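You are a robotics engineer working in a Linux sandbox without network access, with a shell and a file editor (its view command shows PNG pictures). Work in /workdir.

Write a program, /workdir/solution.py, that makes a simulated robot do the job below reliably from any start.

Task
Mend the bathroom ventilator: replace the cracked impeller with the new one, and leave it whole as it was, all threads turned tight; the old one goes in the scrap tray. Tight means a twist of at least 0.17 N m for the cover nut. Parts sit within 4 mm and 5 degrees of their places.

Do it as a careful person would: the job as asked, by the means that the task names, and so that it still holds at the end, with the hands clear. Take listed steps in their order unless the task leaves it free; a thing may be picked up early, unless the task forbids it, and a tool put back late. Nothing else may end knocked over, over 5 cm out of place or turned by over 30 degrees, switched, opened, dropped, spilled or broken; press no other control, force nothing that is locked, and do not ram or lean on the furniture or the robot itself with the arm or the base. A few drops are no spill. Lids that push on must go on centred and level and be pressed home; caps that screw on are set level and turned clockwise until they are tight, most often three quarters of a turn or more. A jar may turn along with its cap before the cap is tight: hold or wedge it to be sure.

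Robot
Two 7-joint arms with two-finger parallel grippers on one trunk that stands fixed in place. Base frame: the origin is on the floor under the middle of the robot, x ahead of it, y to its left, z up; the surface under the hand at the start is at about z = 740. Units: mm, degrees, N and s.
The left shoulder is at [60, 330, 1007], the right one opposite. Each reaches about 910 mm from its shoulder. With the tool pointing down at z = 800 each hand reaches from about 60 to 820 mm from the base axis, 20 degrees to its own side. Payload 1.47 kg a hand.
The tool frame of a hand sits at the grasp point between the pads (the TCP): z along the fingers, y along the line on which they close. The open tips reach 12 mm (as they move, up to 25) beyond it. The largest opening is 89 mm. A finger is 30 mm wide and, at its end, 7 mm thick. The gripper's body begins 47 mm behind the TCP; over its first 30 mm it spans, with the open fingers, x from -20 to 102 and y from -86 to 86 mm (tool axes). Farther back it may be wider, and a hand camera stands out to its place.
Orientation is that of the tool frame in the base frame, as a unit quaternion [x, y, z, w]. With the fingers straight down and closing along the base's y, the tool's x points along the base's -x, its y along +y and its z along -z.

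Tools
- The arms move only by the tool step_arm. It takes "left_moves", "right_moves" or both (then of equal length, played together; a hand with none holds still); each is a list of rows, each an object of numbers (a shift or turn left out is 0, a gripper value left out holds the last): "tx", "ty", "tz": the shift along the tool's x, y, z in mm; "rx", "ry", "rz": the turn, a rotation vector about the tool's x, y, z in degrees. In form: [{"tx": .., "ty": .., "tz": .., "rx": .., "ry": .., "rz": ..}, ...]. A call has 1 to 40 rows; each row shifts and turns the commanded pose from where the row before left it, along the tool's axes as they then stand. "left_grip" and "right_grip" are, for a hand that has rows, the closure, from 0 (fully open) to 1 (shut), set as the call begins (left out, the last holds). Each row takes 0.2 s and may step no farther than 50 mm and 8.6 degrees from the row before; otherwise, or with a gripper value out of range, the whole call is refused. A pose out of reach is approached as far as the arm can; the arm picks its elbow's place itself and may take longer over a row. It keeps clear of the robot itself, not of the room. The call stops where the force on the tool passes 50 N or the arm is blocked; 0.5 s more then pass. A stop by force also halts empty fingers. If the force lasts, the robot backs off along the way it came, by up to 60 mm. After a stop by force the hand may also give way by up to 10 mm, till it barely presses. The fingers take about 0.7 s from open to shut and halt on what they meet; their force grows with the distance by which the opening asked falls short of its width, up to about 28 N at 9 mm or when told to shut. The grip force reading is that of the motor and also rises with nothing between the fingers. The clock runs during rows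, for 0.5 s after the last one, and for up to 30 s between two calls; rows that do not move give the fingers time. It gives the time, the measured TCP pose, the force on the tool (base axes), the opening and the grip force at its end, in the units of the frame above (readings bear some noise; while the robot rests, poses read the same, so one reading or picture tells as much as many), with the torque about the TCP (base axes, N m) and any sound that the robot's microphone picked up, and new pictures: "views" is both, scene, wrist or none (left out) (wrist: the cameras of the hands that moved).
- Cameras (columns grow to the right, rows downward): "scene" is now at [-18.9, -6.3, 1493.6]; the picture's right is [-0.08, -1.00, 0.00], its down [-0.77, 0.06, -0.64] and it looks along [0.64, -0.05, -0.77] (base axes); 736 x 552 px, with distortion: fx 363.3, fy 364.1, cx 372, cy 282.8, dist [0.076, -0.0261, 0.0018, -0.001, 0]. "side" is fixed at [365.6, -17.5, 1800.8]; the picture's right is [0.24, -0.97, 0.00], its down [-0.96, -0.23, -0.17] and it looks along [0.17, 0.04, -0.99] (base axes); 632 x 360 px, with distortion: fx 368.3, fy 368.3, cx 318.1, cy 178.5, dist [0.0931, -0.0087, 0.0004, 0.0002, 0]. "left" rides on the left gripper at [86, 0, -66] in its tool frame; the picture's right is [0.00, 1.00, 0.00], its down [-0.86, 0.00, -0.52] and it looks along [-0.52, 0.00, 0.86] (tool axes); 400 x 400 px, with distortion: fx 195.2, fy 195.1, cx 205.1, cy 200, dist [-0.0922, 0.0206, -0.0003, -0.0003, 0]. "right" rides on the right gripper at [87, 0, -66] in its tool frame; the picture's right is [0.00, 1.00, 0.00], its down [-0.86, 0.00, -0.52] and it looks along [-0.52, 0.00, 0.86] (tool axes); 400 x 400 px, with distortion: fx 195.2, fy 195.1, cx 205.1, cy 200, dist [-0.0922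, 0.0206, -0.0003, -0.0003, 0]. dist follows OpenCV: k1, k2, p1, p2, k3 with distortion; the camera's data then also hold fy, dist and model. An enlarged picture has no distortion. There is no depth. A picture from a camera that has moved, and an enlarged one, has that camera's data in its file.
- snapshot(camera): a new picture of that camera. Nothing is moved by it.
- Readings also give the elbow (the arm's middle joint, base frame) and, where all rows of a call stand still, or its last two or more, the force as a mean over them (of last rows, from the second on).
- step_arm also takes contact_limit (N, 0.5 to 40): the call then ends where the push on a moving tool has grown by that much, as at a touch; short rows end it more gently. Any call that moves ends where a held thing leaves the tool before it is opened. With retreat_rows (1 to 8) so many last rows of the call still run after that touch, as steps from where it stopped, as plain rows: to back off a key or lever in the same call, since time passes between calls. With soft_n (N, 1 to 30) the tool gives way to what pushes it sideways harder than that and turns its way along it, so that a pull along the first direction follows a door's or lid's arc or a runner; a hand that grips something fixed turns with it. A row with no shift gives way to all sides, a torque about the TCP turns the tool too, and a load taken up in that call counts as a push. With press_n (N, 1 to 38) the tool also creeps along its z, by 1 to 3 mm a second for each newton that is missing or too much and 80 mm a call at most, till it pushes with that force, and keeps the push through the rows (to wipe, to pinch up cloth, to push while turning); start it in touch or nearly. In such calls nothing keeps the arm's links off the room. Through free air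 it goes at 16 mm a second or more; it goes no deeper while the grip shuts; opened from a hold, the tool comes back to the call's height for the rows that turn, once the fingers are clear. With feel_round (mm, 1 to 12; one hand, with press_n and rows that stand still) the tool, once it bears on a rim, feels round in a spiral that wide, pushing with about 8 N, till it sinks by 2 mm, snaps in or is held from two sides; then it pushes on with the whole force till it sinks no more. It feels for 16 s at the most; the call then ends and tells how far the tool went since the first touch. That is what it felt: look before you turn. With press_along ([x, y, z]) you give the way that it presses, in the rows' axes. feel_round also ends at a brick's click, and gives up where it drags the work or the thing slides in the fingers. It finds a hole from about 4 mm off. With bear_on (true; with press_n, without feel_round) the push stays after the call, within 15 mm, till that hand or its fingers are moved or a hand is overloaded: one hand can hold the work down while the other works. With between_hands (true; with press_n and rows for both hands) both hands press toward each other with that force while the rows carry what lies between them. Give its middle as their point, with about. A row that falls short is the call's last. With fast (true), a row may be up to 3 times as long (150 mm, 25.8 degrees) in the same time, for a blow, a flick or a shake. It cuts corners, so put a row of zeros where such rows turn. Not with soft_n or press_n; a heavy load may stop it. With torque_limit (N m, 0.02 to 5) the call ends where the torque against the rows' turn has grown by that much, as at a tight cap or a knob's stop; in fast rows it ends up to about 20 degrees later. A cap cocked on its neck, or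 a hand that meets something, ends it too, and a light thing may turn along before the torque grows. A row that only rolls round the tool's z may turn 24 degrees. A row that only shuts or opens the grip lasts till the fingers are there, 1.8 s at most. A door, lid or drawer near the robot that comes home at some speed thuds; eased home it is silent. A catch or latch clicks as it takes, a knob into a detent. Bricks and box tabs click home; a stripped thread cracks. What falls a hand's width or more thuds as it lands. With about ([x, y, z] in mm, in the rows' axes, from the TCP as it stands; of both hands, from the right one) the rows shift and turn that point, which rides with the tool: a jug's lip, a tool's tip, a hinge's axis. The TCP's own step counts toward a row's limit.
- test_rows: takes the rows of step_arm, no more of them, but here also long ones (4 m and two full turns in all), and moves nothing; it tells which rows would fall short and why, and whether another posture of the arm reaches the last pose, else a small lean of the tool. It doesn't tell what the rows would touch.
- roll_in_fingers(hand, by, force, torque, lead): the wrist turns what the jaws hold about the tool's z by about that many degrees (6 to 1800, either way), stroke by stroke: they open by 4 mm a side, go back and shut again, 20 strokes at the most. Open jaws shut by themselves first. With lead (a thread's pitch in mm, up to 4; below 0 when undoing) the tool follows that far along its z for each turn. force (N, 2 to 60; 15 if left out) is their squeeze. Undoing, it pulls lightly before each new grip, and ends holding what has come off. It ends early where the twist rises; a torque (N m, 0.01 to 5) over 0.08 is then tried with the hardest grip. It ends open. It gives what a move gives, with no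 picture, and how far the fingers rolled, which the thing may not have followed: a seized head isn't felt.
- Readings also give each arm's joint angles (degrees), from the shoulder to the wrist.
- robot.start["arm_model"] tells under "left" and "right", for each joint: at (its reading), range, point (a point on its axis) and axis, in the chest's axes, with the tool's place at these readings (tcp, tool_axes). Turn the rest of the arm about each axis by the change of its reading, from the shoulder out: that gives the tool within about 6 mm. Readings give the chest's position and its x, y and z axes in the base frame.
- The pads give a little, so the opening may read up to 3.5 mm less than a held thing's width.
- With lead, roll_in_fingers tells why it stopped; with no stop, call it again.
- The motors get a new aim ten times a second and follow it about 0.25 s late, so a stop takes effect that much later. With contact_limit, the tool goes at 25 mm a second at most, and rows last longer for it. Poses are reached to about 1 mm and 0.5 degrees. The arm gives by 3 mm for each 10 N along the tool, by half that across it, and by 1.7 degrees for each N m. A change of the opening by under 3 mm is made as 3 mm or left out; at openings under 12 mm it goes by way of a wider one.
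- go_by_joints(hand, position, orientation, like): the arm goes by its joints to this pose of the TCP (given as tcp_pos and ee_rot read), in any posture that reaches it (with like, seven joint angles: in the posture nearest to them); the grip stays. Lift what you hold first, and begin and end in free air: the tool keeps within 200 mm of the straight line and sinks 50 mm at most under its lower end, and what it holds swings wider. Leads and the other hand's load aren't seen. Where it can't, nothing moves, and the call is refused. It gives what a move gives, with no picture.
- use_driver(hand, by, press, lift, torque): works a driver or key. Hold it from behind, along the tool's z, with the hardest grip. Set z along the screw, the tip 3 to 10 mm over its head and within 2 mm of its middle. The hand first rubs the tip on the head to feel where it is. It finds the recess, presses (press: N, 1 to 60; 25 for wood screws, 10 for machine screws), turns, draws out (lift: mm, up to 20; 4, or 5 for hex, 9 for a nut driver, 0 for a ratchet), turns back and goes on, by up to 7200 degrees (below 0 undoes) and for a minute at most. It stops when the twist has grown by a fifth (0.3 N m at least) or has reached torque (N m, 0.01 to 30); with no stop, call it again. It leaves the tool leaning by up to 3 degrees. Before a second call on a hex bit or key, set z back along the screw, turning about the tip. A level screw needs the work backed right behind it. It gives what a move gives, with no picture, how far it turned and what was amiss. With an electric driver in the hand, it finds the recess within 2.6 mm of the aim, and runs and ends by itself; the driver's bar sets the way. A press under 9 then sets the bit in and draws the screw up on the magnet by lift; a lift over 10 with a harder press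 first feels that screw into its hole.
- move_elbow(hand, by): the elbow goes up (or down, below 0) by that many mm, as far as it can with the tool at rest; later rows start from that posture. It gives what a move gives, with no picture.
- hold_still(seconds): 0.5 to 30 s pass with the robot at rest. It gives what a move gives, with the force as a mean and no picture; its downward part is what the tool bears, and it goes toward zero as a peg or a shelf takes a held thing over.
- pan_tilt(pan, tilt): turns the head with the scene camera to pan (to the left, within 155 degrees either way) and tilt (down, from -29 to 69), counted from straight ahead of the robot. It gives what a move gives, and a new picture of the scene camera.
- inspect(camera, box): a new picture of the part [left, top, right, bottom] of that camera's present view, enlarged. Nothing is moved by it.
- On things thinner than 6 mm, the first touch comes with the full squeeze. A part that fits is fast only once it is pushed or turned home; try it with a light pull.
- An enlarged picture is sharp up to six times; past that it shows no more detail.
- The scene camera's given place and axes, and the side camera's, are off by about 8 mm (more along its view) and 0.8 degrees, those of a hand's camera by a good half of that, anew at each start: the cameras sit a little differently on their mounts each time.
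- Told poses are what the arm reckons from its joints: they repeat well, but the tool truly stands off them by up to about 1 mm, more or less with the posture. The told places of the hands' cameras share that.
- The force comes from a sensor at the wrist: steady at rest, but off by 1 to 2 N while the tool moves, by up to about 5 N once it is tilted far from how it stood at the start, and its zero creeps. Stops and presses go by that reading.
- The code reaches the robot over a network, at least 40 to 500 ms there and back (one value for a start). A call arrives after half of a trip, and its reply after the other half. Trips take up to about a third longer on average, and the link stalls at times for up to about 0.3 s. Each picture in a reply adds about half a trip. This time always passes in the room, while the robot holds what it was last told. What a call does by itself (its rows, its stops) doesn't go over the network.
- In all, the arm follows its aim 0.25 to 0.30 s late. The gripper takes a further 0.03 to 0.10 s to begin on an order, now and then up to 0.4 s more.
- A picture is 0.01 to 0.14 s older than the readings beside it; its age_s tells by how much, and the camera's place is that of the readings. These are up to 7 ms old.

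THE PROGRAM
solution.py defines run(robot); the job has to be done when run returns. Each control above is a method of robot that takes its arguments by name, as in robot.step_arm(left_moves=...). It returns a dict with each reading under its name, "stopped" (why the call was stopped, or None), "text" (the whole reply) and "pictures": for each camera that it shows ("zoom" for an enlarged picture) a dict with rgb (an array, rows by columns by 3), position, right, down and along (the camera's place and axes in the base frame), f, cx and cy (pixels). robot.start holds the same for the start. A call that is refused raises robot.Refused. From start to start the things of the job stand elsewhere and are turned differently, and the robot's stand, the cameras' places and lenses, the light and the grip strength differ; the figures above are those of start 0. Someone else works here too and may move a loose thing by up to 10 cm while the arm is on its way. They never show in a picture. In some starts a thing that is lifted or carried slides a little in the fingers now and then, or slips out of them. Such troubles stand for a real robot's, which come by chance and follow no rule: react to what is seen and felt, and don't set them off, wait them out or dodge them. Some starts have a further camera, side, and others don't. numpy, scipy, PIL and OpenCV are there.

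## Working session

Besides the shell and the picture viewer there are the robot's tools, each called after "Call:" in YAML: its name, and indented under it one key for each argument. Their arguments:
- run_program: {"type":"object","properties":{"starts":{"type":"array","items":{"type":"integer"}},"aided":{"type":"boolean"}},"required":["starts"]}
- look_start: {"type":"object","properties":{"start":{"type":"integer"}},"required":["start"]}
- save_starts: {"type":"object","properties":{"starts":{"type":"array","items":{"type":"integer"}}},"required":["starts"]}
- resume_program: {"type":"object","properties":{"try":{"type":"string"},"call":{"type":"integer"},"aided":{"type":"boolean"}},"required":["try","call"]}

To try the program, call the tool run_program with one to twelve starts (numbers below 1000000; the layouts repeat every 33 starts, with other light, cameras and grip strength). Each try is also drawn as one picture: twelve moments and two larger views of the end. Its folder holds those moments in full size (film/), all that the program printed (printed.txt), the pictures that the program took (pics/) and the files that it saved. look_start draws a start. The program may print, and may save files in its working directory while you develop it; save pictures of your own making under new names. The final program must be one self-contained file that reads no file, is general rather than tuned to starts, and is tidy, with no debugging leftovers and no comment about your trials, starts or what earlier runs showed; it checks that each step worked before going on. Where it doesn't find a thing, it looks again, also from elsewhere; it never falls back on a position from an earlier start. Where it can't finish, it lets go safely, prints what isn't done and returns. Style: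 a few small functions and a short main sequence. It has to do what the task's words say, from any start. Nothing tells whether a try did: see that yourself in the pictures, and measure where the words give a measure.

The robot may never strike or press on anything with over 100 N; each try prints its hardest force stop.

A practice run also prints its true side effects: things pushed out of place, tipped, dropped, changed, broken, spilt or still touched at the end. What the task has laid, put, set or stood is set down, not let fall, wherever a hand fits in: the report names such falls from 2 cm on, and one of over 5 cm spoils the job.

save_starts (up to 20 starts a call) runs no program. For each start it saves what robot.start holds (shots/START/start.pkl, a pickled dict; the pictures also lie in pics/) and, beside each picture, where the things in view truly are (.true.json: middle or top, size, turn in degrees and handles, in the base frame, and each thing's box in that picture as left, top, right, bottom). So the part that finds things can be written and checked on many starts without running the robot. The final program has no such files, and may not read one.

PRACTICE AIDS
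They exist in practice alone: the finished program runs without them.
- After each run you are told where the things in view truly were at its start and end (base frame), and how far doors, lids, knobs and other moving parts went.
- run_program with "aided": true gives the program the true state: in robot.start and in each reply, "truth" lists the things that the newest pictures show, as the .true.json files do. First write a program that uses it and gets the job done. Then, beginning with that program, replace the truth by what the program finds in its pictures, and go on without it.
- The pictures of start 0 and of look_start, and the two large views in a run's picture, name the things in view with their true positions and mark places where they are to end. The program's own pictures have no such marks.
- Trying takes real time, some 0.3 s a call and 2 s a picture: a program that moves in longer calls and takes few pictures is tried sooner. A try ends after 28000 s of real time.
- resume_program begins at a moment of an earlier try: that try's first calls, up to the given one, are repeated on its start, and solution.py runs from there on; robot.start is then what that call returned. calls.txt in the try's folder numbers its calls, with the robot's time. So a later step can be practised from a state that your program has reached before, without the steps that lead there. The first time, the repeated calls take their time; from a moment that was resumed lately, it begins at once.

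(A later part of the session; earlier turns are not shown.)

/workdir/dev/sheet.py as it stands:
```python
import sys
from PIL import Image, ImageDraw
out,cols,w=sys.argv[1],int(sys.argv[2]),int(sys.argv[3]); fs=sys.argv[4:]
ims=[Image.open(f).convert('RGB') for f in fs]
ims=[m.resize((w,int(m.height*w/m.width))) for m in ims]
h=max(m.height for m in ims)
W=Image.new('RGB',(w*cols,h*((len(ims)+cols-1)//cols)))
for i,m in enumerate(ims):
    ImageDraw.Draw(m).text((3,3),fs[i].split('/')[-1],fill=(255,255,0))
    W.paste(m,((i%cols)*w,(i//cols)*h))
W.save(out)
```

```bash
cd /workdir; ls -l --time-style=full-iso runs/*/printed.txt | tail -2; cut -c1-260 runs/006*/printed.txt | awk 'NR<9||NR>17'| sed 's/  */ /g'
```

```text
-rw-r--r-- 1 agent agent 15485 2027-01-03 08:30:32.826999720 +0000 runs/006_start0/printed.txt
-rw-r--r-- 1 agent agent 19585 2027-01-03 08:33:45.963007866 +0000 runs/006_start13/printed.txt
 2.9 [449.9 250.6 919.4 90.1 0.2 0. ] err [-0.1 0.6 -0.6 0.1] F [ 0.2 -0.1 -0.1] T [0.03 0.02 0.01] w 88.8 0.1 q [ 38 -13 -25 133 -6 58 -72] el [ 57 360 1303] 
lean 0 160
 5.7 [586. 148.4 897.9 5.8 0. -0. ] err [ 0. -0.6 -0.6 -0.2] F [0.1 0. 0.2] T [0. 0. 0.] w 42.4 0.1 q [ 38 20 -22 100 8 61 -160] el [ 186 255 1266] 
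settle 6.7 [585.5 148.9 897.7 6. 0. -0.1] err [-0.5 -0.1 -0.8 -0.1] F [ 0.1 0. -0.2] T [-0.01 0.02 0. ] w 42.4 0.1 q [ 38 19 -22 100 8 61 -160] el [ 186 255 1265] 
 7.7 [585.4 149.7 866.3 6. 0. -0. ] err [-0.6 0.7 -0.2 -0.1] F [ 0. -0.1 -0.1] T [0.02 0. 0. ] w 42.4 0.1 q [ 37 21 -21 103 9 56 -161] el [ 194 250 1261] 
 9.1 [585.4 149.7 847.7 6. 0. -0. ] err [-0.6 0.7 -0.8 -0.1] F [ 0.1 0. -0.1] T [0.02 0.01 0.01] w 42.4 0.0 q [ 37 23 -20 104 9 54 -161] el [ 198 248 1257] 
turn 13.2 [585.3 149.4 849.1 326.3 -0.1 -0.1] err [-0.7 0.4 -0.3 0.3] F [-0.8 0.5 -3.1] T [ 0.03 -0.16 0.03] w 23.5 28.1 q [ 75 50 -74 101 51 71 133] el [ 166 115 1184] 
row 2 steps farther than a row can; nothing moved
turn 52.6 [585.9 149.2 856.5 326.4 -0.3 -0.2] err [-0.1 0.2 2.7 0.4] F [-0.3 0.5 -0.6] T [-0.01 0.01 0. ] w 24.8 28.1 q [ 76 49 -75 100 50 71 133] el [ 164 117 1186] 
back 56.5 [586. 149.8 856.7 6.1 0.1 -0.1] err [0. 0.8 2.9 0.1] F [-0.1 -0.2 0. ] T [ 0.03 -0.01 0. ] w 35.9 0.1 q [ 37 22 -20 103 9 55 -161] el [ 197 250 1259] 
turn 60.6 [586.3 149.4 858.4 326.3 0.1 0.2] err [0.3 0.4 3.7 0.3] F [-0.2 -0.1 -0.7] T [ 0. -0.02 0. ] w 24.8 28.1 q [ 75 48 -74 100 49 71 134] el [ 167 120 1188] 
pull 2240 61.9 [585.7 149.4 860.5 326.1 0.1 0.2] err [-0.3 0.4 2.8 0.1] F [-0.1 -0.3 -0.7] T [ 0.06 -0.01 0. ] w 24.8 28.3 q [ 75 48 -74 100 49 72 134] el [ 165 120 1190] 
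 63.1 [585.7 149. 874.8 326.1 0.1 0.2] err [-0.3 0. 3.1 0.1] F [ 0. 0.1 -0.4] T [-0.01 0. 0. ] w 24.8 27.8 q [ 75 47 -75 99 48 73 134] el [ 163 123 1194] 
 64.0 [586. 149.8 895.1 326.1 0.1 0.2] err [0. 0.8 3.4 0.1] F [ 0. 0. -0.4] T [0.01 0. 0.01] w 24.8 27.9 q [ 76 46 -76 97 46 75 135] el [ 162 129 1201] 
 cover nut [586.0, 150.0, 898.0] [25.0, 24.0, 16.0] -20.0 1 [890.0, 907.0]
 cover nut [704.0, 31.0, 855.0] [25.0, 24.0, 16.0] -90.0 0 [847.0, 863.0]
 66.5 [524.2 310.6 765.4 326.2 -0.2 0.1] err [-0.8 0.6 3.4 0.2] F [ 0.1 -0.1 -0.5] T [0.01 0.02 0.01] w 24.8 27.4 q [ 69 44 -71 125 55 53 110] el [ 181 144 1206] 
touch 68.4 [524.8 310.4 753.7 326.2 -0.2 0.1] err [-0.2 0.4 15.7 0.2] F [ 0. 0.1 -0.2] T [-0.01 0.01 0.01] w 24.8 27.8 q [ 68 44 -69 125 56 52 109] el [ 187 142 1201] stopped in row 6 (left hand): the force on the tool changed by as much as was as
 69.4 [524.8 310.4 753.6 326.2 -0.2 0.1] err [ 0. 0. -0.1 0. ] F [ 0. 0.2 -0.2] T [-0.03 0.01 0.01] w 44.8 0.0 q [ 68 44 -69 125 56 52 109] el [ 186 143 1201] 
 70.3 [524.4 309.8 793.3 326.2 -0.1 -0.1] err [-0.3 -0.6 -0.4 0. ] F [-0.2 0. 0.1] T [ 0.01 -0.04 0. ] w 44.8 0.0 q [ 73 41 -75 125 51 55 112] el [ 168 149 1218] 
 71.8 [524.7 309.1 900.5 326.1 -0.1 -0.1] err [-0.3 -0.9 0.5 -0.1] F [ 0.2 -0.2 -0.1] T [0.02 0.03 0.01] w 44.8 0.0 q [ 83 37 -92 119 40 68 118] el [ 132 162 1242] 
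lean 0 160
 80.4 [700.6 35.1 897.4 4.7 0.1 -0.2] err [-3.4 4.1 -1.1 4.6] F [ 0. 0. -0.3] T [0.01 0.01 0. ] w 42.1 0.1 q [ 26 64 -7 24 6 90 -151] el [ 320 208 1085] ['left hand out of reach, approached as far as the arm can: row 40 (row 40: the a
settle 81.3 [700.2 34.4 897.4 3.8 0.1 -0.3] err [-3.8 3.4 -1.1 3.7] F [-0.1 -0.2 -0.1] T [ 0.03 -0.02 0. ] w 42.1 0.0 q [ 26 64 -7 24 6 91 -152] el [ 320 207 1084] ['left hand out of reach, approached as far as the arm can: row 1 (row 1
 82.2 [700.9 34. 868.8 3.8 0. -0.5] err [-3.1 3. 2.3 3.7] F [-0.1 0. 0.8] T [ 0.01 -0.02 0.01] w 42.1 0.0 q [ 25 58 -1 40 0 80 -151] el [ 311 212 1114] 
 83.6 [700. 34.7 847.6 3.8 0.1 -0.2] err [-4. 3.7 -0.9 3.7] F [-0.2 -0.2 0.1] T [ 0.03 -0.02 0.01] w 42.1 0.0 q [ 25 58 -1 44 0 77 -151] el [ 311 213 1116] 
turn 87.7 [698.2 33.8 849. 323.8 0.2 0.3] err [-5.8 2.8 -0.4 3.7] F [-5.5 -0.6 0.9] T [ 0.06 0.03 -0.03] w 24.0 27.7 q [ 39 64 -40 41 36 83 157] el [ 299 179 1099] 
row 2 steps farther than a row can; nothing moved
back 92.1 [700.3 34.3 849.2 3.4 -0.1 -0.2] err [-3.7 3.3 -0.2 3.3] F [-0.2 0.2 0. ] T [-0.02 -0.02 0.01] w 35.6 0.0 q [ 22 58 5 43 -5 77 -150] el [ 314 219 1115] 
turn 96.0 [697.8 34. 850.4 324.1 0.1 0.2] err [-6.2 3. 0.1 4. ] F [-5.8 0.4 1.3] T [ 0.09 0.17 -0.03] w 23.5 27.6 q [ 39 63 -40 41 35 83 157] el [ 298 178 1101] 
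back 100.2 [699.9 34.2 850. 3.6 0.1 0. ] err [-4.1 3.2 -0.3 3.5] F [0. 0. 0.1] T [0. 0.01 0. ] w 35.6 0.0 q [ 22 59 5 42 -4 78 -150] el [ 314 218 1113] 
turn 104.3 [699.3 32.4 851.5 323.4 0.1 -0.1] err [-4.7 1.4 0.3 3.3] F [-2.2 -2.5 0.2] T [ 0.08 -0.04 -0.02] w 24.0 28.2 q [ 38 63 -36 41 32 82 158] el [ 300 181 1101] 
back 108.2 [700.2 34.4 851.8 3.7 -0.1 -0.3] err [-3.8 3.4 0.6 3.6] F [-0.2 0. 0. ] T [ 0.01 -0.03 0.01] w 35.9 0.1 q [ 23 58 4 43 -3 77 -150] el [ 313 218 1117] 
turn 112.0 [699.9 32.8 852.9 323.7 -0.1 -0.3] err [-4.1 1.8 0.8 3.7] F [ 1.5 -3.4 -0.4] T [ 0.06 -0.04 -0.02] w 24.3 27.7 q [ 39 62 -37 42 33 81 158] el [ 297 179 1105] 
back 115.9 [700.3 34.5 853.1 3.4 0. -0.2] err [-3.7 3.5 1. 3.3] F [-0.1 -0.2 -0.4] T [ 0.02 -0.02 0.01] w 35.9 0.0 q [ 23 58 3 43 -3 78 -150] el [ 313 217 1116] 
turn 119.8 [699.7 33.2 853.8 324. 0.1 -0.1] err [-4.3 2.2 0.9 3.9] F [ 0. -2.7 -1.3] T [ 0.02 -0.06 -0.02] w 24.8 27.8 q [ 38 63 -37 40 33 82 158] el [ 300 181 1102] 
back 123.6 [700.4 35.5 854.5 3.7 -0.1 -0.2] err [-3.6 4.5 1.6 3.6] F [ 0.1 0.3 -0.2] T [-0.03 0. 0. ] w 36.5 0.1 q [ 23 58 3 43 -2 78 -150] el [ 312 217 1117] 
turn 127.7 [700.2 33.7 855.4 323.6 0.1 -0.1] err [-3.8 2.7 1.6 3.5] F [ 1.1 -3.2 -0.5] T [ 0.04 0.02 -0.02] w 24.8 27.5 q [ 38 63 -38 40 33 83 158] el [ 300 180 1102] 
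back 131.5 [699.9 34.1 855.7 3.6 -0.2 -0.1] err [-4.1 3.1 1.9 3.5] F [-0.1 -0.1 -0.2] T [ 0.02 -0.02 0. ] w 35.6 0.0 q [ 23 58 3 42 -2 78 -150] el [ 313 217 1115] 
turn 135.4 [700. 34.4 857.7 323.9 0.3 -0.2] err [-4. 3.4 3. 3.8] F [-0.1 -0.4 -0.7] T [ 0. -0.01 0. ] w 24.8 27.7 q [ 38 63 -38 39 33 83 158] el [ 300 182 1101] 
pull 2240 136.7 [700. 34.3 859.9 323.6 0.3 -0.2] err [-4. 3.3 2.2 3.5] F [-0.1 0.1 -0.5] T [-0.02 -0.01 0. ] w 24.8 27.9 q [ 38 63 -38 39 33 84 158] el [ 300 183 1101] 
 138.1 [700.2 34.5 873.7 323.6 0.4 -0.1] err [-3.8 3.5 2. 3.5] F [-0.2 -0.1 -0.5] T [ 0.03 -0.02 0.01] w 24.8 27.5 q [ 36 63 -37 35 33 86 159] el [ 305 188 1098] 
 139.1 [699.6 34.6 894.5 323.6 0.3 -0.2] err [-4.4 3.6 2.8 3.5] F [-0.1 0.2 -0.3] T [-0.03 0. 0. ] w 24.8 27.6 q [ 33 66 -36 26 32 91 161] el [ 315 199 1088] 
 cover nut [525.0, 311.0, 757.0] [25.0, 24.0, 16.0] -20.0 0 [749.0, 765.0]
 cover nut [700.0, 34.0, 899.0] [25.0, 24.0, 16.0] -21.0 0 [891.0, 907.0]
 143.2 [574.5 306. 765.1 323.6 0.2 -0.2] err [-20.5 -4. 3.1 3.5] F [-0.1 0.1 -0.6] T [-0.01 -0.01 0. ] w 24.8 28.4 q [ 49 34 -49 116 36 45 121] el [ 218 209 1228] 
touch 145.1 [574.9 305.8 752.4 323.6 0.2 -0.2] err [-20.1 -4.2 14.4 3.5] F [ 0. -0.2 -0.3] T [ 0.01 -0.04 0.01] w 24.8 27.6 q [ 47 36 -47 116 37 44 120] el [ 224 206 1223] stopped in row 7 (left hand): the force on the tool changed by as much as w
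 147.2 [573.6 306. 751.3 323.6 0.2 -0.2] err [-1.3 0.2 -1.1 0. ] F [ 0.1 0. -0.4] T [0.01 0.02 0.01] w 44.8 0.0 q [ 47 36 -47 116 38 44 120] el [ 224 206 1223] 
 148.1 [574. 306.1 792.3 323.6 0.3 -0.3] err [-0.8 0.3 -0.1 0. ] F [-0.2 0.1 -0.2] T [ 0.01 -0.03 -0.01] w 44.8 0.1 q [ 51 31 -52 116 33 48 123] el [ 205 216 1241] 
 149.7 [594.2 310.7 900.1 323.7 0.3 -0.2] err [-0.8 0.7 0.1 0.1] F [ 0. -0.1 -0.2] T [ 0.01 -0.01 0. ] w 44.8 0.0 q [ 53 24 -58 105 23 62 129] el [ 184 238 1262] 
 156.3 [644.3 90.7 899.2 90.1 0. -0. ] err [-0.7 0.7 -0.8 0.1] F [-0.2 -0.1 0. ] T [ 0.01 -0.02 0. ] w 59.7 0.1 q [ 29 34 -9 76 5 69 -70] el [ 245 236 1218] 
settle 157.2 [645.3 90.4 900. 90.2 0. -0. ] err [0.3 0.4 0. 0.2] F [-0.4 0.1 0. ] T [-0.01 -0.06 0.01] w 59.7 0.0 q [ 29 34 -9 76 6 69 -70] el [ 247 236 1217] 
 158.1 [645.3 89.2 870.7 90.2 0. -0. ] err [ 0.3 -0.8 0.7 0.2] F [0. 0.2 0. ] T [-0.04 0. 0. ] w 59.7 0.0 q [ 29 35 -9 79 6 65 -70] el [ 251 232 1214] 
 159.6 [645.3 89.8 849.2 90.2 0. -0. ] err [ 0.3 -0.2 0.2 0.2] F [-0.1 0. -0.1] T [ 0. -0.01 0.01] w 59.7 0.1 q [ 28 37 -9 80 6 62 -71] el [ 255 232 1210] 
 160.9 [640.5 89. 849.6 90. 0.1 0.6] err [-4.5 -1. 0.6 0. ] F [-10.1 1.4 4. ] T [0.06 0.16 0.08] w 34.0 28.1 q [ 29 36 -8 81 6 63 -71] el [ 254 231 1211] 
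 163.0 [644.6 89.9 915. 90. 0. 0.2] err [-0.4 -0.1 0. 0. ] F [-0.1 0. -1.4] T [ 0. -0.01 0. ] w 34.0 27.9 q [ 29 34 -10 74 6 71 -71] el [ 245 235 1219] 
 new impeller [461.0, -47.0, 762.0] [87.0, 89.0, 26.0] 14.0 0 [749.0, 775.0]
 inlet ring [640.0, 90.0, 814.0] [112.0, 112.0, 18.0] -87.0 0 [805.0, 823.0]
 dust filter [640.0, 90.0, 829.0] [102.0, 102.0, 20.0] -87.0 0 [819.0, 839.0]
 louvred cover [645.0, 90.0, 901.0] [150.0, 150.0, 54.0] -87.0 1 [873.0, 929.0]
 cover nut [525.0, 311.0, 757.0] [25.0, 24.0, 16.0] -20.0 0 [749.0, 765.0]
 cover nut [576.0, 306.0, 757.0] [25.0, 24.0, 16.0] -21.0 0 [749.0, 765.0]
 scrap [555.0, -250.0, 753.0] [124.0, 124.0] -90.0
 ventilator housing [639.0, 84.0, 807.0] [162.0, 150.0, 116.0] -87.0 0 [749.0, 865.0]
 166.5 [339.6 330.1 791.4 90. 0. 0.2] err [-0.4 0.1 -0.6 0. ] F [ 0.1 0.1 -1.5] T [-0.01 0.02 0.01] w 34.0 28.0 q [ 20 -22 -24 165 -15 35 -79] el [ 5 374 1296] 
touch 168.2 [339.4 330.1 781. 90. 0. 0.3] err [-0.6 0.1 13. 0. ] F [-0.1 0.2 0.1] T [0. 0.05 0.01] w 34.0 27.6 q [ 21 -19 -24 166 -15 33 -79] el [ 17 370 1298] stopped in row 5 (left hand): the force on the tool changed by as much as was aske
 169.4 [339.3 330.1 781. 90. 0. 0.3] err [-0.1 0. 0. 0. ] F [-0.1 0. -0.1] T [ 0. -0.01 0. ] w 59.9 0.0 q [ 21 -19 -24 166 -15 33 -79] el [ 17 370 1298] 
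 170.3 [339.6 330.1 821.3 90. 0. 0.2] err [0.3 0. 0.3 0. ] F [-0.2 -0.2 -0.3] T [ 0.03 -0.03 0. ] w 59.9 0.1 q [ 20 -28 -22 163 -15 43 -78] el [ -23 382 1287] 
 171.6 [339.7 330.2 900.3 90. 0. 0.2] err [-0.3 0.2 0.3 0. ] F [-0.3 -0.1 -0.3] T [ 0.02 -0.05 0. ] w 59.9 0.0 q [ 20 -38 -19 155 -13 61 -78] el [ -68 394 1268] 
 174.2 [645. 89.4 901.9 90. -0.3 -0. ] err [ 0. -0.6 1.9 0. ] F [-0.2 -0.2 -0.4] T [ 0.03 -0.03 0. ] w 59.9 0.0 q [ 29 34 -10 76 6 69 -71] el [ 246 235 1219] 
 new impeller [461.0, -47.0, 762.0] [87.0, 89.0, 26.0] 14.0 0 [749.0, 775.0]
 inlet ring [640.0, 90.0, 814.0] [112.0, 112.0, 18.0] -87.0 0 [805.0, 823.0]
 dust filter [640.0, 90.0, 829.0] [102.0, 102.0, 20.0] -87.0 0 [819.0, 839.0]
 louvred cover [340.0, 331.0, 767.0] [150.0, 150.0, 54.0] -87.0 0 [740.0, 794.0]
 cover nut [525.0, 311.0, 757.0] [25.0, 24.0, 16.0] -20.0 0 [749.0, 765.0]
 cover nut [576.0, 306.0, 757.0] [25.0, 24.0, 16.0] -21.0 0 [749.0, 765.0]
 scrap [555.0, -250.0, 753.0] [124.0, 124.0] -90.0
 ventilator housing [639.0, 84.0, 807.0] [162.0, 150.0, 116.0] -87.0 0 [749.0, 865.0]
 
 2.9 [450.1 249.7 920.3 90.2 -0. 0.3] err [ 0.1 -0.3 0.3 0.2] F [0.3 0. 0.7] T [0. 0.05 0. ] w 88.9 0.0 q [ 21 -12 -9 133 -2 58 -76] el [ 53 341 1304] 
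lean 0 160
 5.8 [635.4 148.8 898.8 7.5 0.1 0.2] err [-0.6 -0.2 0.3 -0.1] F [0.1 0.3 0.5] T [-0.05 0.02 0. ] w 42.5 0.1 q [ 18 28 -1 86 1 66 -155] el [ 235 272 1239] 
settle 7.0 [636. 149. 899.2 7.7 0. -0.3] err [0. 0. 0.7 0.1] F [-0.1 0.3 0.7] T [-0.05 -0.01 0. ] w 42.5 0.1 q [ 19 27 -2 86 0 65 -155] el [ 233 271 1242] 
 8.9 [636.2 148.7 867.4 7.7 0. -0.3] err [ 0.2 -0.3 0.9 0.1] F [-0.1 0.2 0.1] T [-0.03 -0.01 0.01] w 42.5 0.1 q [ 18 29 -1 89 0 60 -155] el [ 239 270 1235] 
 10.4 [636.8 148.8 849. 7.7 0. -0.2] err [ 0.8 -0.2 0.5 0.1] F [ 0.1 0.4 -0.2] T [-0.07 0.03 0.01] w 42.5 0.0 q [ 18 30 -1 90 0 58 -155] el [ 245 269 1232] 
turn 14.6 [636.9 148.6 850.3 327.5 -0.1 -0.4] err [ 0.9 -0.4 0.9 -0.1] F [-0.2 0.3 -2.8] T [0.01 0.03 0.03] w 24.2 27.8 q [ 59 46 -58 88 41 68 140] el [ 215 153 1189] 
row 2 steps farther than a row can; nothing moved
back 19.8 [636.3 148.8 850.7 7.7 -0.1 -0.4] err [ 0.3 -0.2 1.3 0.1] F [ 0.2 -0.1 0.3] T [0.01 0.03 0. ] w 35.5 0.1 q [ 19 30 -1 90 1 58 -155] el [ 243 268 1233] 
turn 23.8 [636.2 149.1 851.6 328. 0. -0.3] err [0.2 0.1 1.3 0.4] F [-0.9 -0.1 -0.5] T [-0.02 -0.06 -0.01] w 24.2 27.7 q [ 59 46 -58 88 41 68 141] el [ 214 153 1189] 
back 27.9 [636.5 149.1 852.6 7.6 0. -0.5] err [0.5 0.1 2.3 0. ] F [0.1 0. 0. ] T [0. 0.02 0.01] w 35.9 0.1 q [ 19 30 -2 90 1 58 -155] el [ 243 268 1233] 
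turn 32.2 [636.3 148.9 852.6 327.8 -0.1 -0.3] err [ 0.3 -0.1 1.4 0.3] F [ 0.9 0. -2.3] T [0.03 0.03 0. ] w 24.6 28.1 q [ 59 46 -58 88 41 68 141] el [ 215 154 1190] 
back 36.3 [636.2 148.9 853. 7.7 -0.1 -0.4] err [ 0.2 -0.1 1.8 0.1] F [0.3 0.3 0. ] T [-0.03 0.05 0. ] w 35.9 0.1 q [ 19 30 -2 90 1 58 -155] el [ 242 268 1234] 
turn 40.4 [636.2 149. 853.7 327.8 0. -0.4] err [0.2 0. 1.6 0.3] F [ 0.2 0.2 -1.9] T [0.05 0.04 0. ] w 24.6 28.0 q [ 59 46 -58 88 41 68 141] el [ 214 154 1191] 
back 44.5 [636.8 149.2 854.4 7.6 -0.1 -0.5] err [0.8 0.2 2.3 0. ] F [0.1 0. 0.1] T [0. 0.01 0.01] w 36.3 0.0 q [ 19 30 -2 90 1 58 -155] el [ 243 268 1234] 
turn 48.5 [636.5 148.8 854.8 327.8 -0.2 -0.3] err [ 0.5 -0.2 1.9 0.3] F [ 0.3 -0.7 -1.8] T [ 0.02 0.06 -0.01] w 25.0 28.2 q [ 59 45 -57 88 40 68 142] el [ 214 156 1193] 
back 52.6 [636.5 148.7 856.3 7.2 -0.2 -0.4] err [ 0.5 -0.3 3.4 -0.3] F [ 0.3 -0.4 0.2] T [0.06 0.04 0. ] w 35.5 0.1 q [ 18 30 -1 90 1 59 -156] el [ 243 269 1234] 
turn 56.9 [636.5 148.9 856.9 327.7 -0. -0.5] err [ 0.5 -0.1 3.1 0.2] F [-0.1 0.4 0.1] T [-0.05 -0.01 0.01] w 25.0 28.2 q [ 59 45 -58 88 40 69 141] el [ 214 155 1192] 
back 60.9 [636.7 149. 856.8 7.6 -0.1 -0.4] err [ 0.7 -0. 3. 0. ] F [0.3 0.1 0.1] T [-0.01 0.04 0.01] w 35.9 0.1 q [ 19 30 -2 90 1 59 -155] el [ 241 268 1234] 
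turn 65.3 [636.3 148.9 858.6 327.8 -0.2 -0.2] err [ 0.3 -0.1 3.9 0.3] F [ 0. -0.1 -0.3] T [0.02 0. 0. ] w 25.0 27.4 q [ 59 45 -58 88 40 69 141] el [ 214 156 1193] 
pull 2240 66.7 [636.4 149.2 861.5 327.7 -0.2 -0.3] err [0.4 0.2 3.8 0.2] F [ 0. 0.5 -0.3] T [-0.07 -0.01 0. ] w 25.0 28.3 q [ 59 45 -58 87 40 69 141] el [ 213 157 1194] 
 68.2 [636. 149. 875.9 327.7 -0.2 -0.3] err [0. 0. 4.2 0.2] F [ 0.2 0. -0.7] T [-0.01 0.03 0. ] w 25.0 27.2 q [ 59 44 -59 87 39 71 142] el [ 212 160 1197] 
 69.2 [636.4 149.2 895.3 327.7 -0.2 -0.2] err [0.4 0.2 3.6 0.2] F [-0.1 0. -0.3] T [ 0. -0.01 0.01] w 25.0 28.0 q [ 59 43 -60 85 38 73 143] el [ 210 164 1202] 
 cover nut [636.0, 150.0, 898.0] [25.0, 24.0, 16.0] -17.0 0 [890.0, 906.0]
 cover nut [754.0, 31.0, 855.0] [25.0, 24.0, 16.0] -90.0 0 [847.0, 863.0]
 72.2 [575.2 309.8 765.5 327.7 -0.2 -0.3] err [ 0.2 -0.2 3.5 0.2] F [ 0.3 0. -0.1] T [0. 0.05 0.01] w 25.0 27.8 q [ 55 40 -57 115 45 50 119] el [ 217 182 1212] 
touch 74.2 [574.9 309.7 754.4 327.7 -0.2 -0.3] err [-0.1 -0.3 16.4 0.2] F [ 0.1 -0.2 1.1] T [0.02 0.05 0.01] w 25.0 28.3 q [ 54 41 -56 115 46 49 118] el [ 221 180 1208] stopped in row 6 (left hand): the force on the tool changed by as much as was asked
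 75.4 [574.9 309.7 754.3 327.7 -0.2 -0.3] err [ 0. 0. -0.1 0. ] F [0.2 0. 0.7] T [0. 0.04 0.01] w 44.9 0.2 q [ 54 41 -56 115 46 49 118] el [ 221 180 1208] 
 76.5 [574.6 309.4 794.4 327.7 -0.2 -0.3] err [-0.3 -0.3 0. 0. ] F [ 0.8 -0.5 0. ] T [0.07 0.11 0.01] w 44.9 0.1 q [ 57 37 -61 115 42 52 121] el [ 205 188 1225] 
 78.5 [575.5 309.6 900.2 327.7 -0.1 -0.4] err [ 0.5 -0.4 0.2 0. ] F [0.4 0.5 0.2] T [-0.07 0.06 0. ] w 44.9 0.0 q [ 65 28 -72 109 30 64 128] el [ 169 213 1257] 
lean 22 55.30323613404355
 85.2 [754.6 31.1 902.6 101.7 -21.6 -4.6] err [ 0.6 0.1 -0.8 0.3] F [ 0.5 0.4 -0.1] T [-0.05 0.06 -0.02] w 42.1 0.0 q [ 21 59 -11 38 30 73 -68] el [ 323 239 1111] 
settle 86.4 [754.1 31.1 903.5 101.2 -21.6 -4.2] err [ 0.1 0.1 0.2 -0.2] F [0. 0.6 0.5] T [-0.05 0.01 0.01] w 42.1 0.0 q [ 21 60 -11 37 30 74 -68] el [ 325 239 1108] 
 87.5 [753.7 30.1 871.4 101.1 -21.6 -4.1] err [-0.3 -0.9 0.1 -0.3] F [0.5 0.1 0.7] T [ 0.01 0.06 -0.02] w 42.1 0.1 q [ 21 59 -11 43 31 69 -70] el [ 323 235 1111] 
 89.2 [753.6 30.8 853.1 101.2 -21.7 -4. ] err [-0.4 -0.2 -0.3 -0.2] F [0.2 0.2 0.2] T [-0.01 0.03 0.01] w 42.1 0.1 q [ 21 59 -10 45 31 67 -71] el [ 322 235 1109] 
turn 93.4 [753.9 30.5 854.6 212. 11.5 -18.5] err [-0.1 -0.5 1. 0. ] F [ 2.1 -1.6 2.4] T [-0.02 0.09 -0.04] w 25.0 28.0 q [ 48 66 -47 46 26 65 52] el [ 277 146 1091] 
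back 95.7 [753.7 30.5 854.9 101.1 -21.5 -4.2] err [-0.3 -0.5 1.3 -0.3] F [ 0.2 -0.4 0.6] T [0.06 0.02 0. ] w 35.5 0.0 q [ 21 59 -9 46 30 66 -71] el [ 321 236 1111] 
turn 100.0 [754.2 30.8 854.6 212. 11.9 -18.4] err [ 0.2 -0.2 0.7 0. ] F [ 0.8 -2.8 0.1] T [-0.07 0.07 -0.08] w 24.6 27.5 q [ 47 66 -47 45 25 66 52] el [ 280 147 1089] 
back 103.5 [753.8 30.9 855.4 101.2 -21.5 -4. ] err [-0.2 -0.1 1.5 -0.2] F [0.1 0. 0.2] T [0.02 0.03 0. ] w 36.3 0.1 q [ 20 60 -8 44 28 67 -71] el [ 323 237 1109] 
turn 107.6 [754.5 30.9 855.8 212.2 11.7 -18.5] err [ 0.5 -0.1 1.6 0.2] F [ 3.7 -1. 0.3] T [ 0.01 0.16 -0.02] w 24.2 28.0 q [ 47 66 -45 45 23 66 53] el [ 280 148 1093] 
back 110.1 [754.3 31.6 856. 101.4 -21.3 -4. ] err [0.3 0.6 1.7 0. ] F [ 0.1 0.2 -0.1] T [-0.01 0.01 0. ] w 35.9 0.0 q [ 20 59 -7 44 27 67 -70] el [ 323 238 1109] 
turn 114.2 [754. 30.8 856.7 212. 11.6 -18.4] err [ 0. -0.2 2.1 0. ] F [-3.4 -0.7 0.3] T [-0.04 0.06 -0.03] w 23.8 28.3 q [ 47 66 -46 45 24 66 52] el [ 280 149 1092] 
back 117.3 [754.6 32.7 856.9 101.7 -21.5 -4.1] err [0.6 1.7 2.3 0.3] F [-0.3 -0.1 -0.1] T [ 0.01 -0.04 0.02] w 35.9 0.1 q [ 20 59 -7 45 28 67 -70] el [ 324 239 1109] 
turn 121.6 [754.8 31.2 857.2 212. 11.5 -18.3] err [0.8 0.2 2.3 0. ] F [ 0. -3.2 0.3] T [ 0.01 0.13 -0.05] w 24.2 28.4 q [ 46 65 -44 45 23 66 52] el [ 281 150 1093] 
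back 123.9 [755.1 33.6 857.6 101.5 -21.5 -4.3] err [1.1 2.6 2.8 0.1] F [ 0. -0.2 -0.1] T [0.05 0. 0.01] w 35.9 0.0 q [ 20 59 -6 45 27 66 -70] el [ 323 239 1112] 
turn 128.3 [756.4 33.1 858.2 212.3 11.6 -18.6] err [2.4 2.1 3. 0.3] F [ 2.4 -2.9 0.3] T [-0.23 0.03 -0.09] w 24.2 27.7 q [ 46 65 -44 45 23 66 53] el [ 282 151 1093] 
back 131.4 [754.4 32.8 857.9 101.5 -21.6 -4.1] err [0.4 1.8 2.8 0.1] F [ 0.3 -0.3 0.4] T [0.07 0.05 0. ] w 35.9 0.0 q [ 19 59 -6 45 27 66 -70] el [ 324 241 1112] 
turn 135.6 [755. 31.3 859. 212. 11.3 -18.5] err [1. 0.3 3.5 0. ] F [ 2.9 -3.8 -0.2] T [ 0.01 0.03 -0.07] w 24.2 27.7 q [ 46 65 -44 45 23 65 52] el [ 280 150 1094] 
back 138.5 [754.7 33.4 858.3 101.7 -21.6 -4. ] err [0.7 2.4 2.8 0.3] F [0. 0.1 0.3] T [0.01 0. 0.01] w 35.9 0.0 q [ 19 59 -5 44 26 67 -69] el [ 325 242 1110] 
turn 142.8 [754.7 31.4 859. 212. 11.4 -18.5] err [0.7 0.4 3.2 0. ] F [ 0.4 -3.9 0.1] T [-0.16 0.07 -0.05] w 24.2 27.4 q [ 46 65 -43 46 22 65 53] el [ 279 151 1096] 
back 145.9 [754.8 34.2 860.4 101.7 -21.5 -4.2] err [0.8 3.2 4.6 0.3] F [-0.1 0.1 0.1] T [ 0.01 -0.01 0.02] w 35.9 0.0 q [ 19 59 -4 45 25 66 -69] el [ 324 242 1113] 
turn 150.0 [754.1 30.9 860.9 212.3 11.3 -18.1] err [ 0.1 -0.1 4.8 0.3] F [-1.9 -2.4 0.3] T [-0.15 0.08 -0.04] w 24.2 28.2 q [ 45 65 -42 44 20 66 54] el [ 283 154 1094] 
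back 153.1 [755.7 34.1 860.6 101.7 -21.8 -4.3] err [1.7 3.1 4.5 0.3] F [0.3 0.1 0.1] T [ 0.01 0.04 -0.01] w 35.9 0.2 q [ 18 59 -3 45 24 66 -69] el [ 325 244 1113] 
turn 157.8 [757.3 34. 860.5 212.3 11.6 -18.4] err [3.3 3. 4.1 0.3] F [ 2.1 -2.6 0.4] T [-0.18 -0.07 -0.06] w 24.2 27.9 q [ 45 65 -42 44 21 66 53] el [ 284 154 1094] 
back 160.2 [755.6 34.4 860.5 102. -21.6 -4.2] err [1.6 3.4 4.1 0.6] F [ 0.4 -0.5 -0.1] T [ 0.08 0.05 -0.01] w 35.9 0.0 q [ 18 59 -3 44 24 67 -69] el [ 326 244 1110] 
turn 164.3 [755.3 32.2 862.3 212.1 11.2 -18.6] err [1.3 1.2 5.6 0.2] F [ 1.1 -4.7 2. ] T [-0.11 0.1 -0.08] w 24.2 28.4 q [ 45 64 -42 46 20 65 53] el [ 281 153 1098] 
back 167.6 [755.4 34.8 861.5 101.5 -21.5 -4.1] err [1.4 3.8 4.8 0.1] F [ 0.3 -0.2 -1. ] T [0.01 0.05 0. ] w 35.9 0.0 q [ 17 59 0 45 22 66 -68] el [ 325 247 1111] 
turn 171.9 [757. 34.7 862.3 212.5 11.3 -18.4] err [3. 3.7 5.3 0.5] F [ 4.6 -4.1 0.2] T [ 0.02 0.06 -0.08] w 24.2 27.8 q [ 44 64 -40 45 18 65 54] el [ 283 157 1099] 
back 175.2 [755.7 35.9 862.7 102.2 -21.5 -4.3] err [1.7 4.9 5.7 0.8] F [ 0. 0.4 -0.1] T [-0.04 -0.01 0.01] w 35.9 0.0 q [ 16 58 1 45 19 66 -67] el [ 325 250 1113] 
turn 179.5 [756.3 33.4 863.8 212.6 11.5 -18.4] err [2.3 2.4 6.5 0.6] F [ 3.3 -4.2 0.8] T [-0.06 -0.1 -0.08] w 24.2 27.8 q [ 44 63 -38 45 16 65 55] el [ 283 157 1100] 
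back 182.7 [755.9 35.9 862.7 101.9 -21.7 -4.1] err [1.9 4.9 5.3 0.5] F [-0.2 -0.2 0.1] T [ 0.07 -0.03 0.03] w 35.9 0.0 q [ 15 59 3 45 18 66 -67] el [ 327 252 1112] 
turn 187.1 [757.5 35.5 863.7 212.9 11.5 -18.2] err [3.5 4.5 6. 0.9] F [ 2.5 -3.3 0.1] T [-0.07 -0.03 -0.05] w 24.2 27.7 q [ 43 63 -36 44 15 66 56] el [ 287 160 1098] 
back 191.1 [756.3 36.1 864.4 102.2 -21.6 -4. ] err [2.3 5.1 6.8 0.8] F [-0.1 0.3 0.3] T [-0.02 -0.01 0.01] w 35.9 0.0 q [ 14 59 4 44 16 66 -66] el [ 327 253 1111] 
turn 195.4 [756.6 34.4 866.1 212.8 11.5 -18.4] err [2.6 3.4 8.1 0.8] F [ 2.2 -4.4 1.1] T [-0.21 -0.09 -0.09] w 24.2 27.8 q [ 43 62 -35 45 13 65 56] el [ 285 160 1102] 
back 198.5 [757.2 37.4 866.9 102.1 -21.7 -4.4] err [3.2 6.4 8.9 0.7] F [0.2 0. 0.6] T [0.04 0.02 0. ] w 35.9 0.1 q [ 14 59 6 45 15 66 -66] el [ 327 256 1113] 
turn 202.9 [758.3 36.8 866.3 212.6 11.4 -18.4] err [4.3 5.8 8. 0.6] F [ 3.7 -3.4 0.6] T [-0.06 -0.03 -0.1 ] w 24.2 27.7 q [ 42 62 -34 45 12 65 56] el [ 287 164 1102] 
back 206.8 [756.8 37.3 866.4 102.2 -21.8 -4.2] err [2.8 6.3 8.1 0.9] F [ 0.4 -0.1 -0.1] T [ 0.03 0.05 -0.01] w 35.9 0.0 q [ 13 59 7 45 14 66 -65] el [ 329 258 1113] 
turn 211.1 [757.1 34.9 866.8 212.8 11.4 -18.3] err [3.1 3.9 8.2 0.8] F [ 3.6 -3.3 1.9] T [-0.04 0.03 -0.09] w 24.2 28.2 q [ 41 62 -33 44 11 65 57] el [ 287 164 1104] 
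back 214.3 [756.7 37.6 865.5 102.2 -21.9 -4.2] err [2.7 6.6 6.9 0.9] F [-0.1 0.3 -0.2] T [-0.03 -0.02 0.02] w 35.9 0.1 q [ 13 59 8 45 13 65 -65] el [ 329 258 1113] 
turn 218.7 [757.7 36.2 867.3 212.9 11.6 -18.5] err [3.7 5.2 8.4 0.9] F [ 3.3 -3.6 0.5] T [-0.02 0.01 -0.11] w 24.2 28.3 q [ 41 62 -32 44 10 65 57] el [ 288 165 1104] 
back 222.0 [757. 38.2 866.9 102.2 -21.9 -4.2] err [3. 7.2 8. 0.8] F [0.2 0.5 0.3] T [-0.02 0.02 -0.01] w 35.9 0.1 q [ 12 59 9 45 12 65 -65] el [ 329 261 1113] 
turn 226.3 [758.2 37.3 867.8 213. 11.6 -18.2] err [4.2 6.3 8.6 1. ] F [ 4.8 -3.9 0.1] T [-0.17 -0.03 -0.07] w 24.2 27.6 q [ 40 62 -31 44 9 66 57] el [ 288 166 1104] 
back 230.4 [756.9 39.3 866.6 102.4 -21.8 -4.3] err [2.9 8.3 7.4 1. ] F [-0.4 0.1 0.8] T [ 0.04 -0.04 0.02] w 35.9 0.1 q [ 12 58 10 45 11 65 -64] el [ 328 262 1114] 
turn 234.4 [757.2 36.8 867.7 213.4 11.6 -18.3] err [3.2 5.8 8.2 1.4] F [ 0.3 -4.8 0.1] T [-0.14 0.01 -0.04] w 24.2 27.8 q [ 41 61 -30 44 8 65 58] el [ 289 166 1106] 
pull 2212 235.9 [757.1 36.9 869.3 213.4 11.6 -18.3] err [3.1 5.9 6.8 1.4] F [ 0.7 -4.1 -0.8] T [-0.17 -0.03 -0.06] w 24.2 27.8 q [ 41 61 -30 45 8 65 58] el [ 287 167 1106] 
 238.2 [757.2 38.6 884.6 213.1 11.8 -18.3] err [3.2 7.6 8.1 1.1] F [-0.3 0. -0.1] T [ 0. -0.01 -0.01] w 24.2 28.0 q [ 40 61 -30 42 8 68 57] el [ 290 170 1106] 
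 239.2 [757.2 39.5 903.8 213.1 11.7 -17.9] err [3.2 8.5 7.3 1.1] F [ 0.4 -0.3 -0.3] T [0.03 0.09 0.02] w 24.2 27.6 q [ 38 62 -30 36 8 72 57] el [ 295 174 1101] 
 cover nut [574.0, 310.0, 757.0] [25.0, 24.0, 16.0] -17.0 0 [749.0, 765.0]
 cover nut [759.0, 41.0, 897.0] [25.0, 24.0, 16.0] -70.0 1 [889.0, 905.0]
 242.7 [642.2 315.8 768.8 213.1 11.6 -18. ] err [-2.8 5.8 6.8 1.1] F [-0.1 0.4 0.1] T [-0.06 0.02 -0.02] w 24.2 27.8 q [ 37 31 -33 120 7 17 37] el [ 228 236 1234] 
touch 244.4 [642.7 314.8 763.6 213.1 11.6 -18. ] err [-2.3 4.8 25.6 1.1] F [-0.2 0.6 0.7] T [-0.06 0.02 -0.01] w 24.2 27.8 q [ 37 32 -32 119 7 16 37] el [ 230 236 1232] stopped in row 4 (left hand): the force on the tool changed by as much as was a
 245.6 [642.7 314.8 763.5 213.1 11.6 -18. ] err [ 0. 0. -0.1 -0. ] F [-0.1 0.4 0.2] T [-0.05 0. -0.02] w 44.9 0.1 q [ 37 32 -32 119 7 16 37] el [ 230 236 1231] 
 246.7 [642.9 314.6 803.5 213. 11.6 -18.1] err [ 0.1 -0.2 -0.1 -0.1] F [0.4 0.4 0.6] T [-0.06 0.09 -0.02] w 44.9 0.1 q [ 40 27 -36 119 4 21 38] el [ 210 243 1247] 
 248.8 [644.7 310.2 900.1 213.1 11.6 -18. ] err [-0.3 0.2 0.1 -0. ] F [-0.3 -0.2 0.3] T [ 0.02 -0.02 -0.01] w 44.9 0.0 q [ 46 16 -43 115 -3 35 41] el [ 169 267 1276] 
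 253.1 [694. 90.2 899.9 90.2 0.1 0.1] err [-1. 0.2 -0.1 0.2] F [ 0.1 -0.1 0.8] T [0.01 0.03 0. ] w 60.1 0.0 q [ 23 47 -4 54 3 78 -70] el [ 292 235 1167] 
settle 254.4 [695.3 90.4 900. 89.7 0.2 -0. ] err [ 0.3 0.4 0. -0.3] F [0.3 0.4 0.6] T [-0.06 0.06 0.01] w 60.1 0.1 q [ 23 47 -4 54 3 78 -71] el [ 294 235 1165] 
 255.7 [695.2 90.2 868.3 89.7 0. -0. ] err [ 0.2 0.2 -1.7 -0.3] F [ 0. 0.4 -0.4] T [-0.06 -0.01 0. ] w 60.1 0.1 q [ 24 48 -6 58 5 73 -71] el [ 293 230 1164] 
 257.3 [695.7 90.2 848. 89.7 -0. -0.2] err [ 0.7 0.2 -1. -0.3] F [0.1 0.2 0.7] T [-0.02 0.01 0.01] w 60.1 0.0 q [ 24 48 -6 61 5 70 -72] el [ 293 230 1160] 
 259.3 [696.1 90.3 848.5 89.7 -0. -0.2] err [ 1.1 0.3 -0.5 -0.3] F [-0.1 0. 0.5] T [ 0.09 -0.1 0.03] w 33.9 27.4 q [ 24 48 -6 61 5 70 -72] el [ 293 230 1160] 
 261.9 [695.5 89.8 914.7 89.7 -0. -0.2] err [ 0.5 -0.2 -0.3 -0.3] F [ 0.3 0.5 -0.9] T [-0.07 0.05 0.01] w 33.9 27.5 q [ 23 47 -6 51 4 80 -71] el [ 293 234 1165] 
 new impeller [520.0, -37.0, 762.0] [87.0, 89.0, 26.0] -104.0 0 [749.0, 775.0]
 inlet ring [697.0, 95.0, 814.0] [112.0, 112.0, 18.0] -87.0 0 [805.0, 823.0]
 dust filter [697.0, 96.0, 829.0] [102.0, 102.0, 20.0] -87.0 0 [819.0, 839.0]
 louvred cover [695.0, 95.0, 902.0] [150.0, 150.0, 54.0] -87.0 0 [875.0, 929.0]
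 cover nut [574.0, 310.0, 757.0] [25.0, 24.0, 16.0] -17.0 0 [749.0, 765.0]
 cover nut [644.0, 316.0, 757.0] [25.0, 24.0, 16.0] -71.0 0 [749.0, 765.0]
 scrap [605.0, -250.0, 753.0] [124.0, 124.0] -90.0
 ventilator housing [697.0, 88.0, 807.0] [162.0, 150.0, 116.0] -87.0 0 [749.0, 865.0]
 265.9 [341.2 331.7 789.8 89.7 -0. -0.2] err [ 1.2 1.7 -2.2 -0.3] F [ 0.2 0.5 -0.2] T [-0.07 0.03 0. ] w 33.9 27.5 q [ 16 -21 -19 165 -12 34 -82] el [ 6 363 1298] 
touch 267.9 [341.9 331.2 779.4 89.7 -0. -0.2] err [ 1.9 1.2 11.4 -0.3] F [0.2 0.8 0.5] T [-0.03 0.01 0.04] w 33.9 28.1 q [ 16 -18 -19 166 -11 31 -82] el [ 19 360 1300] stopped in row 6 (left hand): the force on the tool changed by as much as was aske
 269.2 [342. 331.2 779.4 89.7 -0. -0.2] err [0.1 0. 0. 0. ] F [0.3 0.8 0.9] T [-0.11 0.05 0.01] w 60.1 0.0 q [ 16 -18 -19 166 -11 31 -82] el [ 19 360 1300] 
 270.3 [341.1 331.6 819.3 89.7 -0. -0.3] err [-0.7 0.4 -0.1 0. ] F [0.1 0.4 0.9] T [-0.04 0.01 0. ] w 60.1 0.0 q [ 15 -27 -17 164 -12 42 -81] el [ -22 370 1290] 
 272.5 [339.9 329.9 900.2 89.7 -0. -0.2] err [-0.1 -0.1 0.2 0. ] F [0.1 0.5 0.4] T [-0.08 0.01 0.01] w 60.1 0.0 q [ 16 -37 -15 156 -10 60 -81] el [ -70 382 1269] 
 275.6 [695.5 90.4 901. 90.2 0.1 0.2] err [0.5 0.4 1. 0.2] F [0.6 0. 1.1] T [0. 0.07 0.01] w 60.1 0.1 q [ 23 48 -6 53 4 78 -71] el [ 294 232 1164] 
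 new impeller [520.0, -37.0, 762.0] [87.0, 89.0, 26.0] -104.0 0 [749.0, 775.0]
 inlet ring [697.0, 95.0, 814.0] [112.0, 112.0, 18.0] -87.0 0 [805.0, 823.0]
 dust filter [697.0, 96.0, 829.0] [102.0, 102.0, 20.0] -87.0 0 [819.0, 839.0]
 louvred cover [341.0, 337.0, 767.0] [150.0, 150.0, 54.0] -87.0 0 [740.0, 794.0]
 cover nut [574.0, 310.0, 757.0] [25.0, 24.0, 16.0] -17.0 0 [749.0, 765.0]
 cover nut [644.0, 316.0, 757.0] [25.0, 24.0, 16.0] -71.0 0 [749.0, 765.0]
 scrap [605.0, -250.0, 753.0] [124.0, 124.0] -90.0
 ventilator housing [697.0, 88.0, 807.0] [162.0, 150.0, 116.0] -87.0 0 [749.0, 865.0]
 
```

```bash
cd /workdir
ls runs/006_start0/pics/*.png | xargs -n1 basename | tr '\n' ' '; python3 dev/sheet.py pics/s.png 4 400 $(ls runs/006_start0/pics/*.png | tail -n 15 | sed -n '1p;3p;4p;9p;10p;11p;13p;14p')
```

```text
000_left.png 000_right.png 000_scene.png 000_side.png 002_left.png 006_left.png 030_left.png 035_left.png 036_zoom.png 039_left.png 043_left.png 067_left.png 072_left.png 073_zoom.png 075_left.png 080_left.png 081_left.png 086_left.png 087_zoom.png 089_left.png 090_zoom.png 091_scene.png 
```

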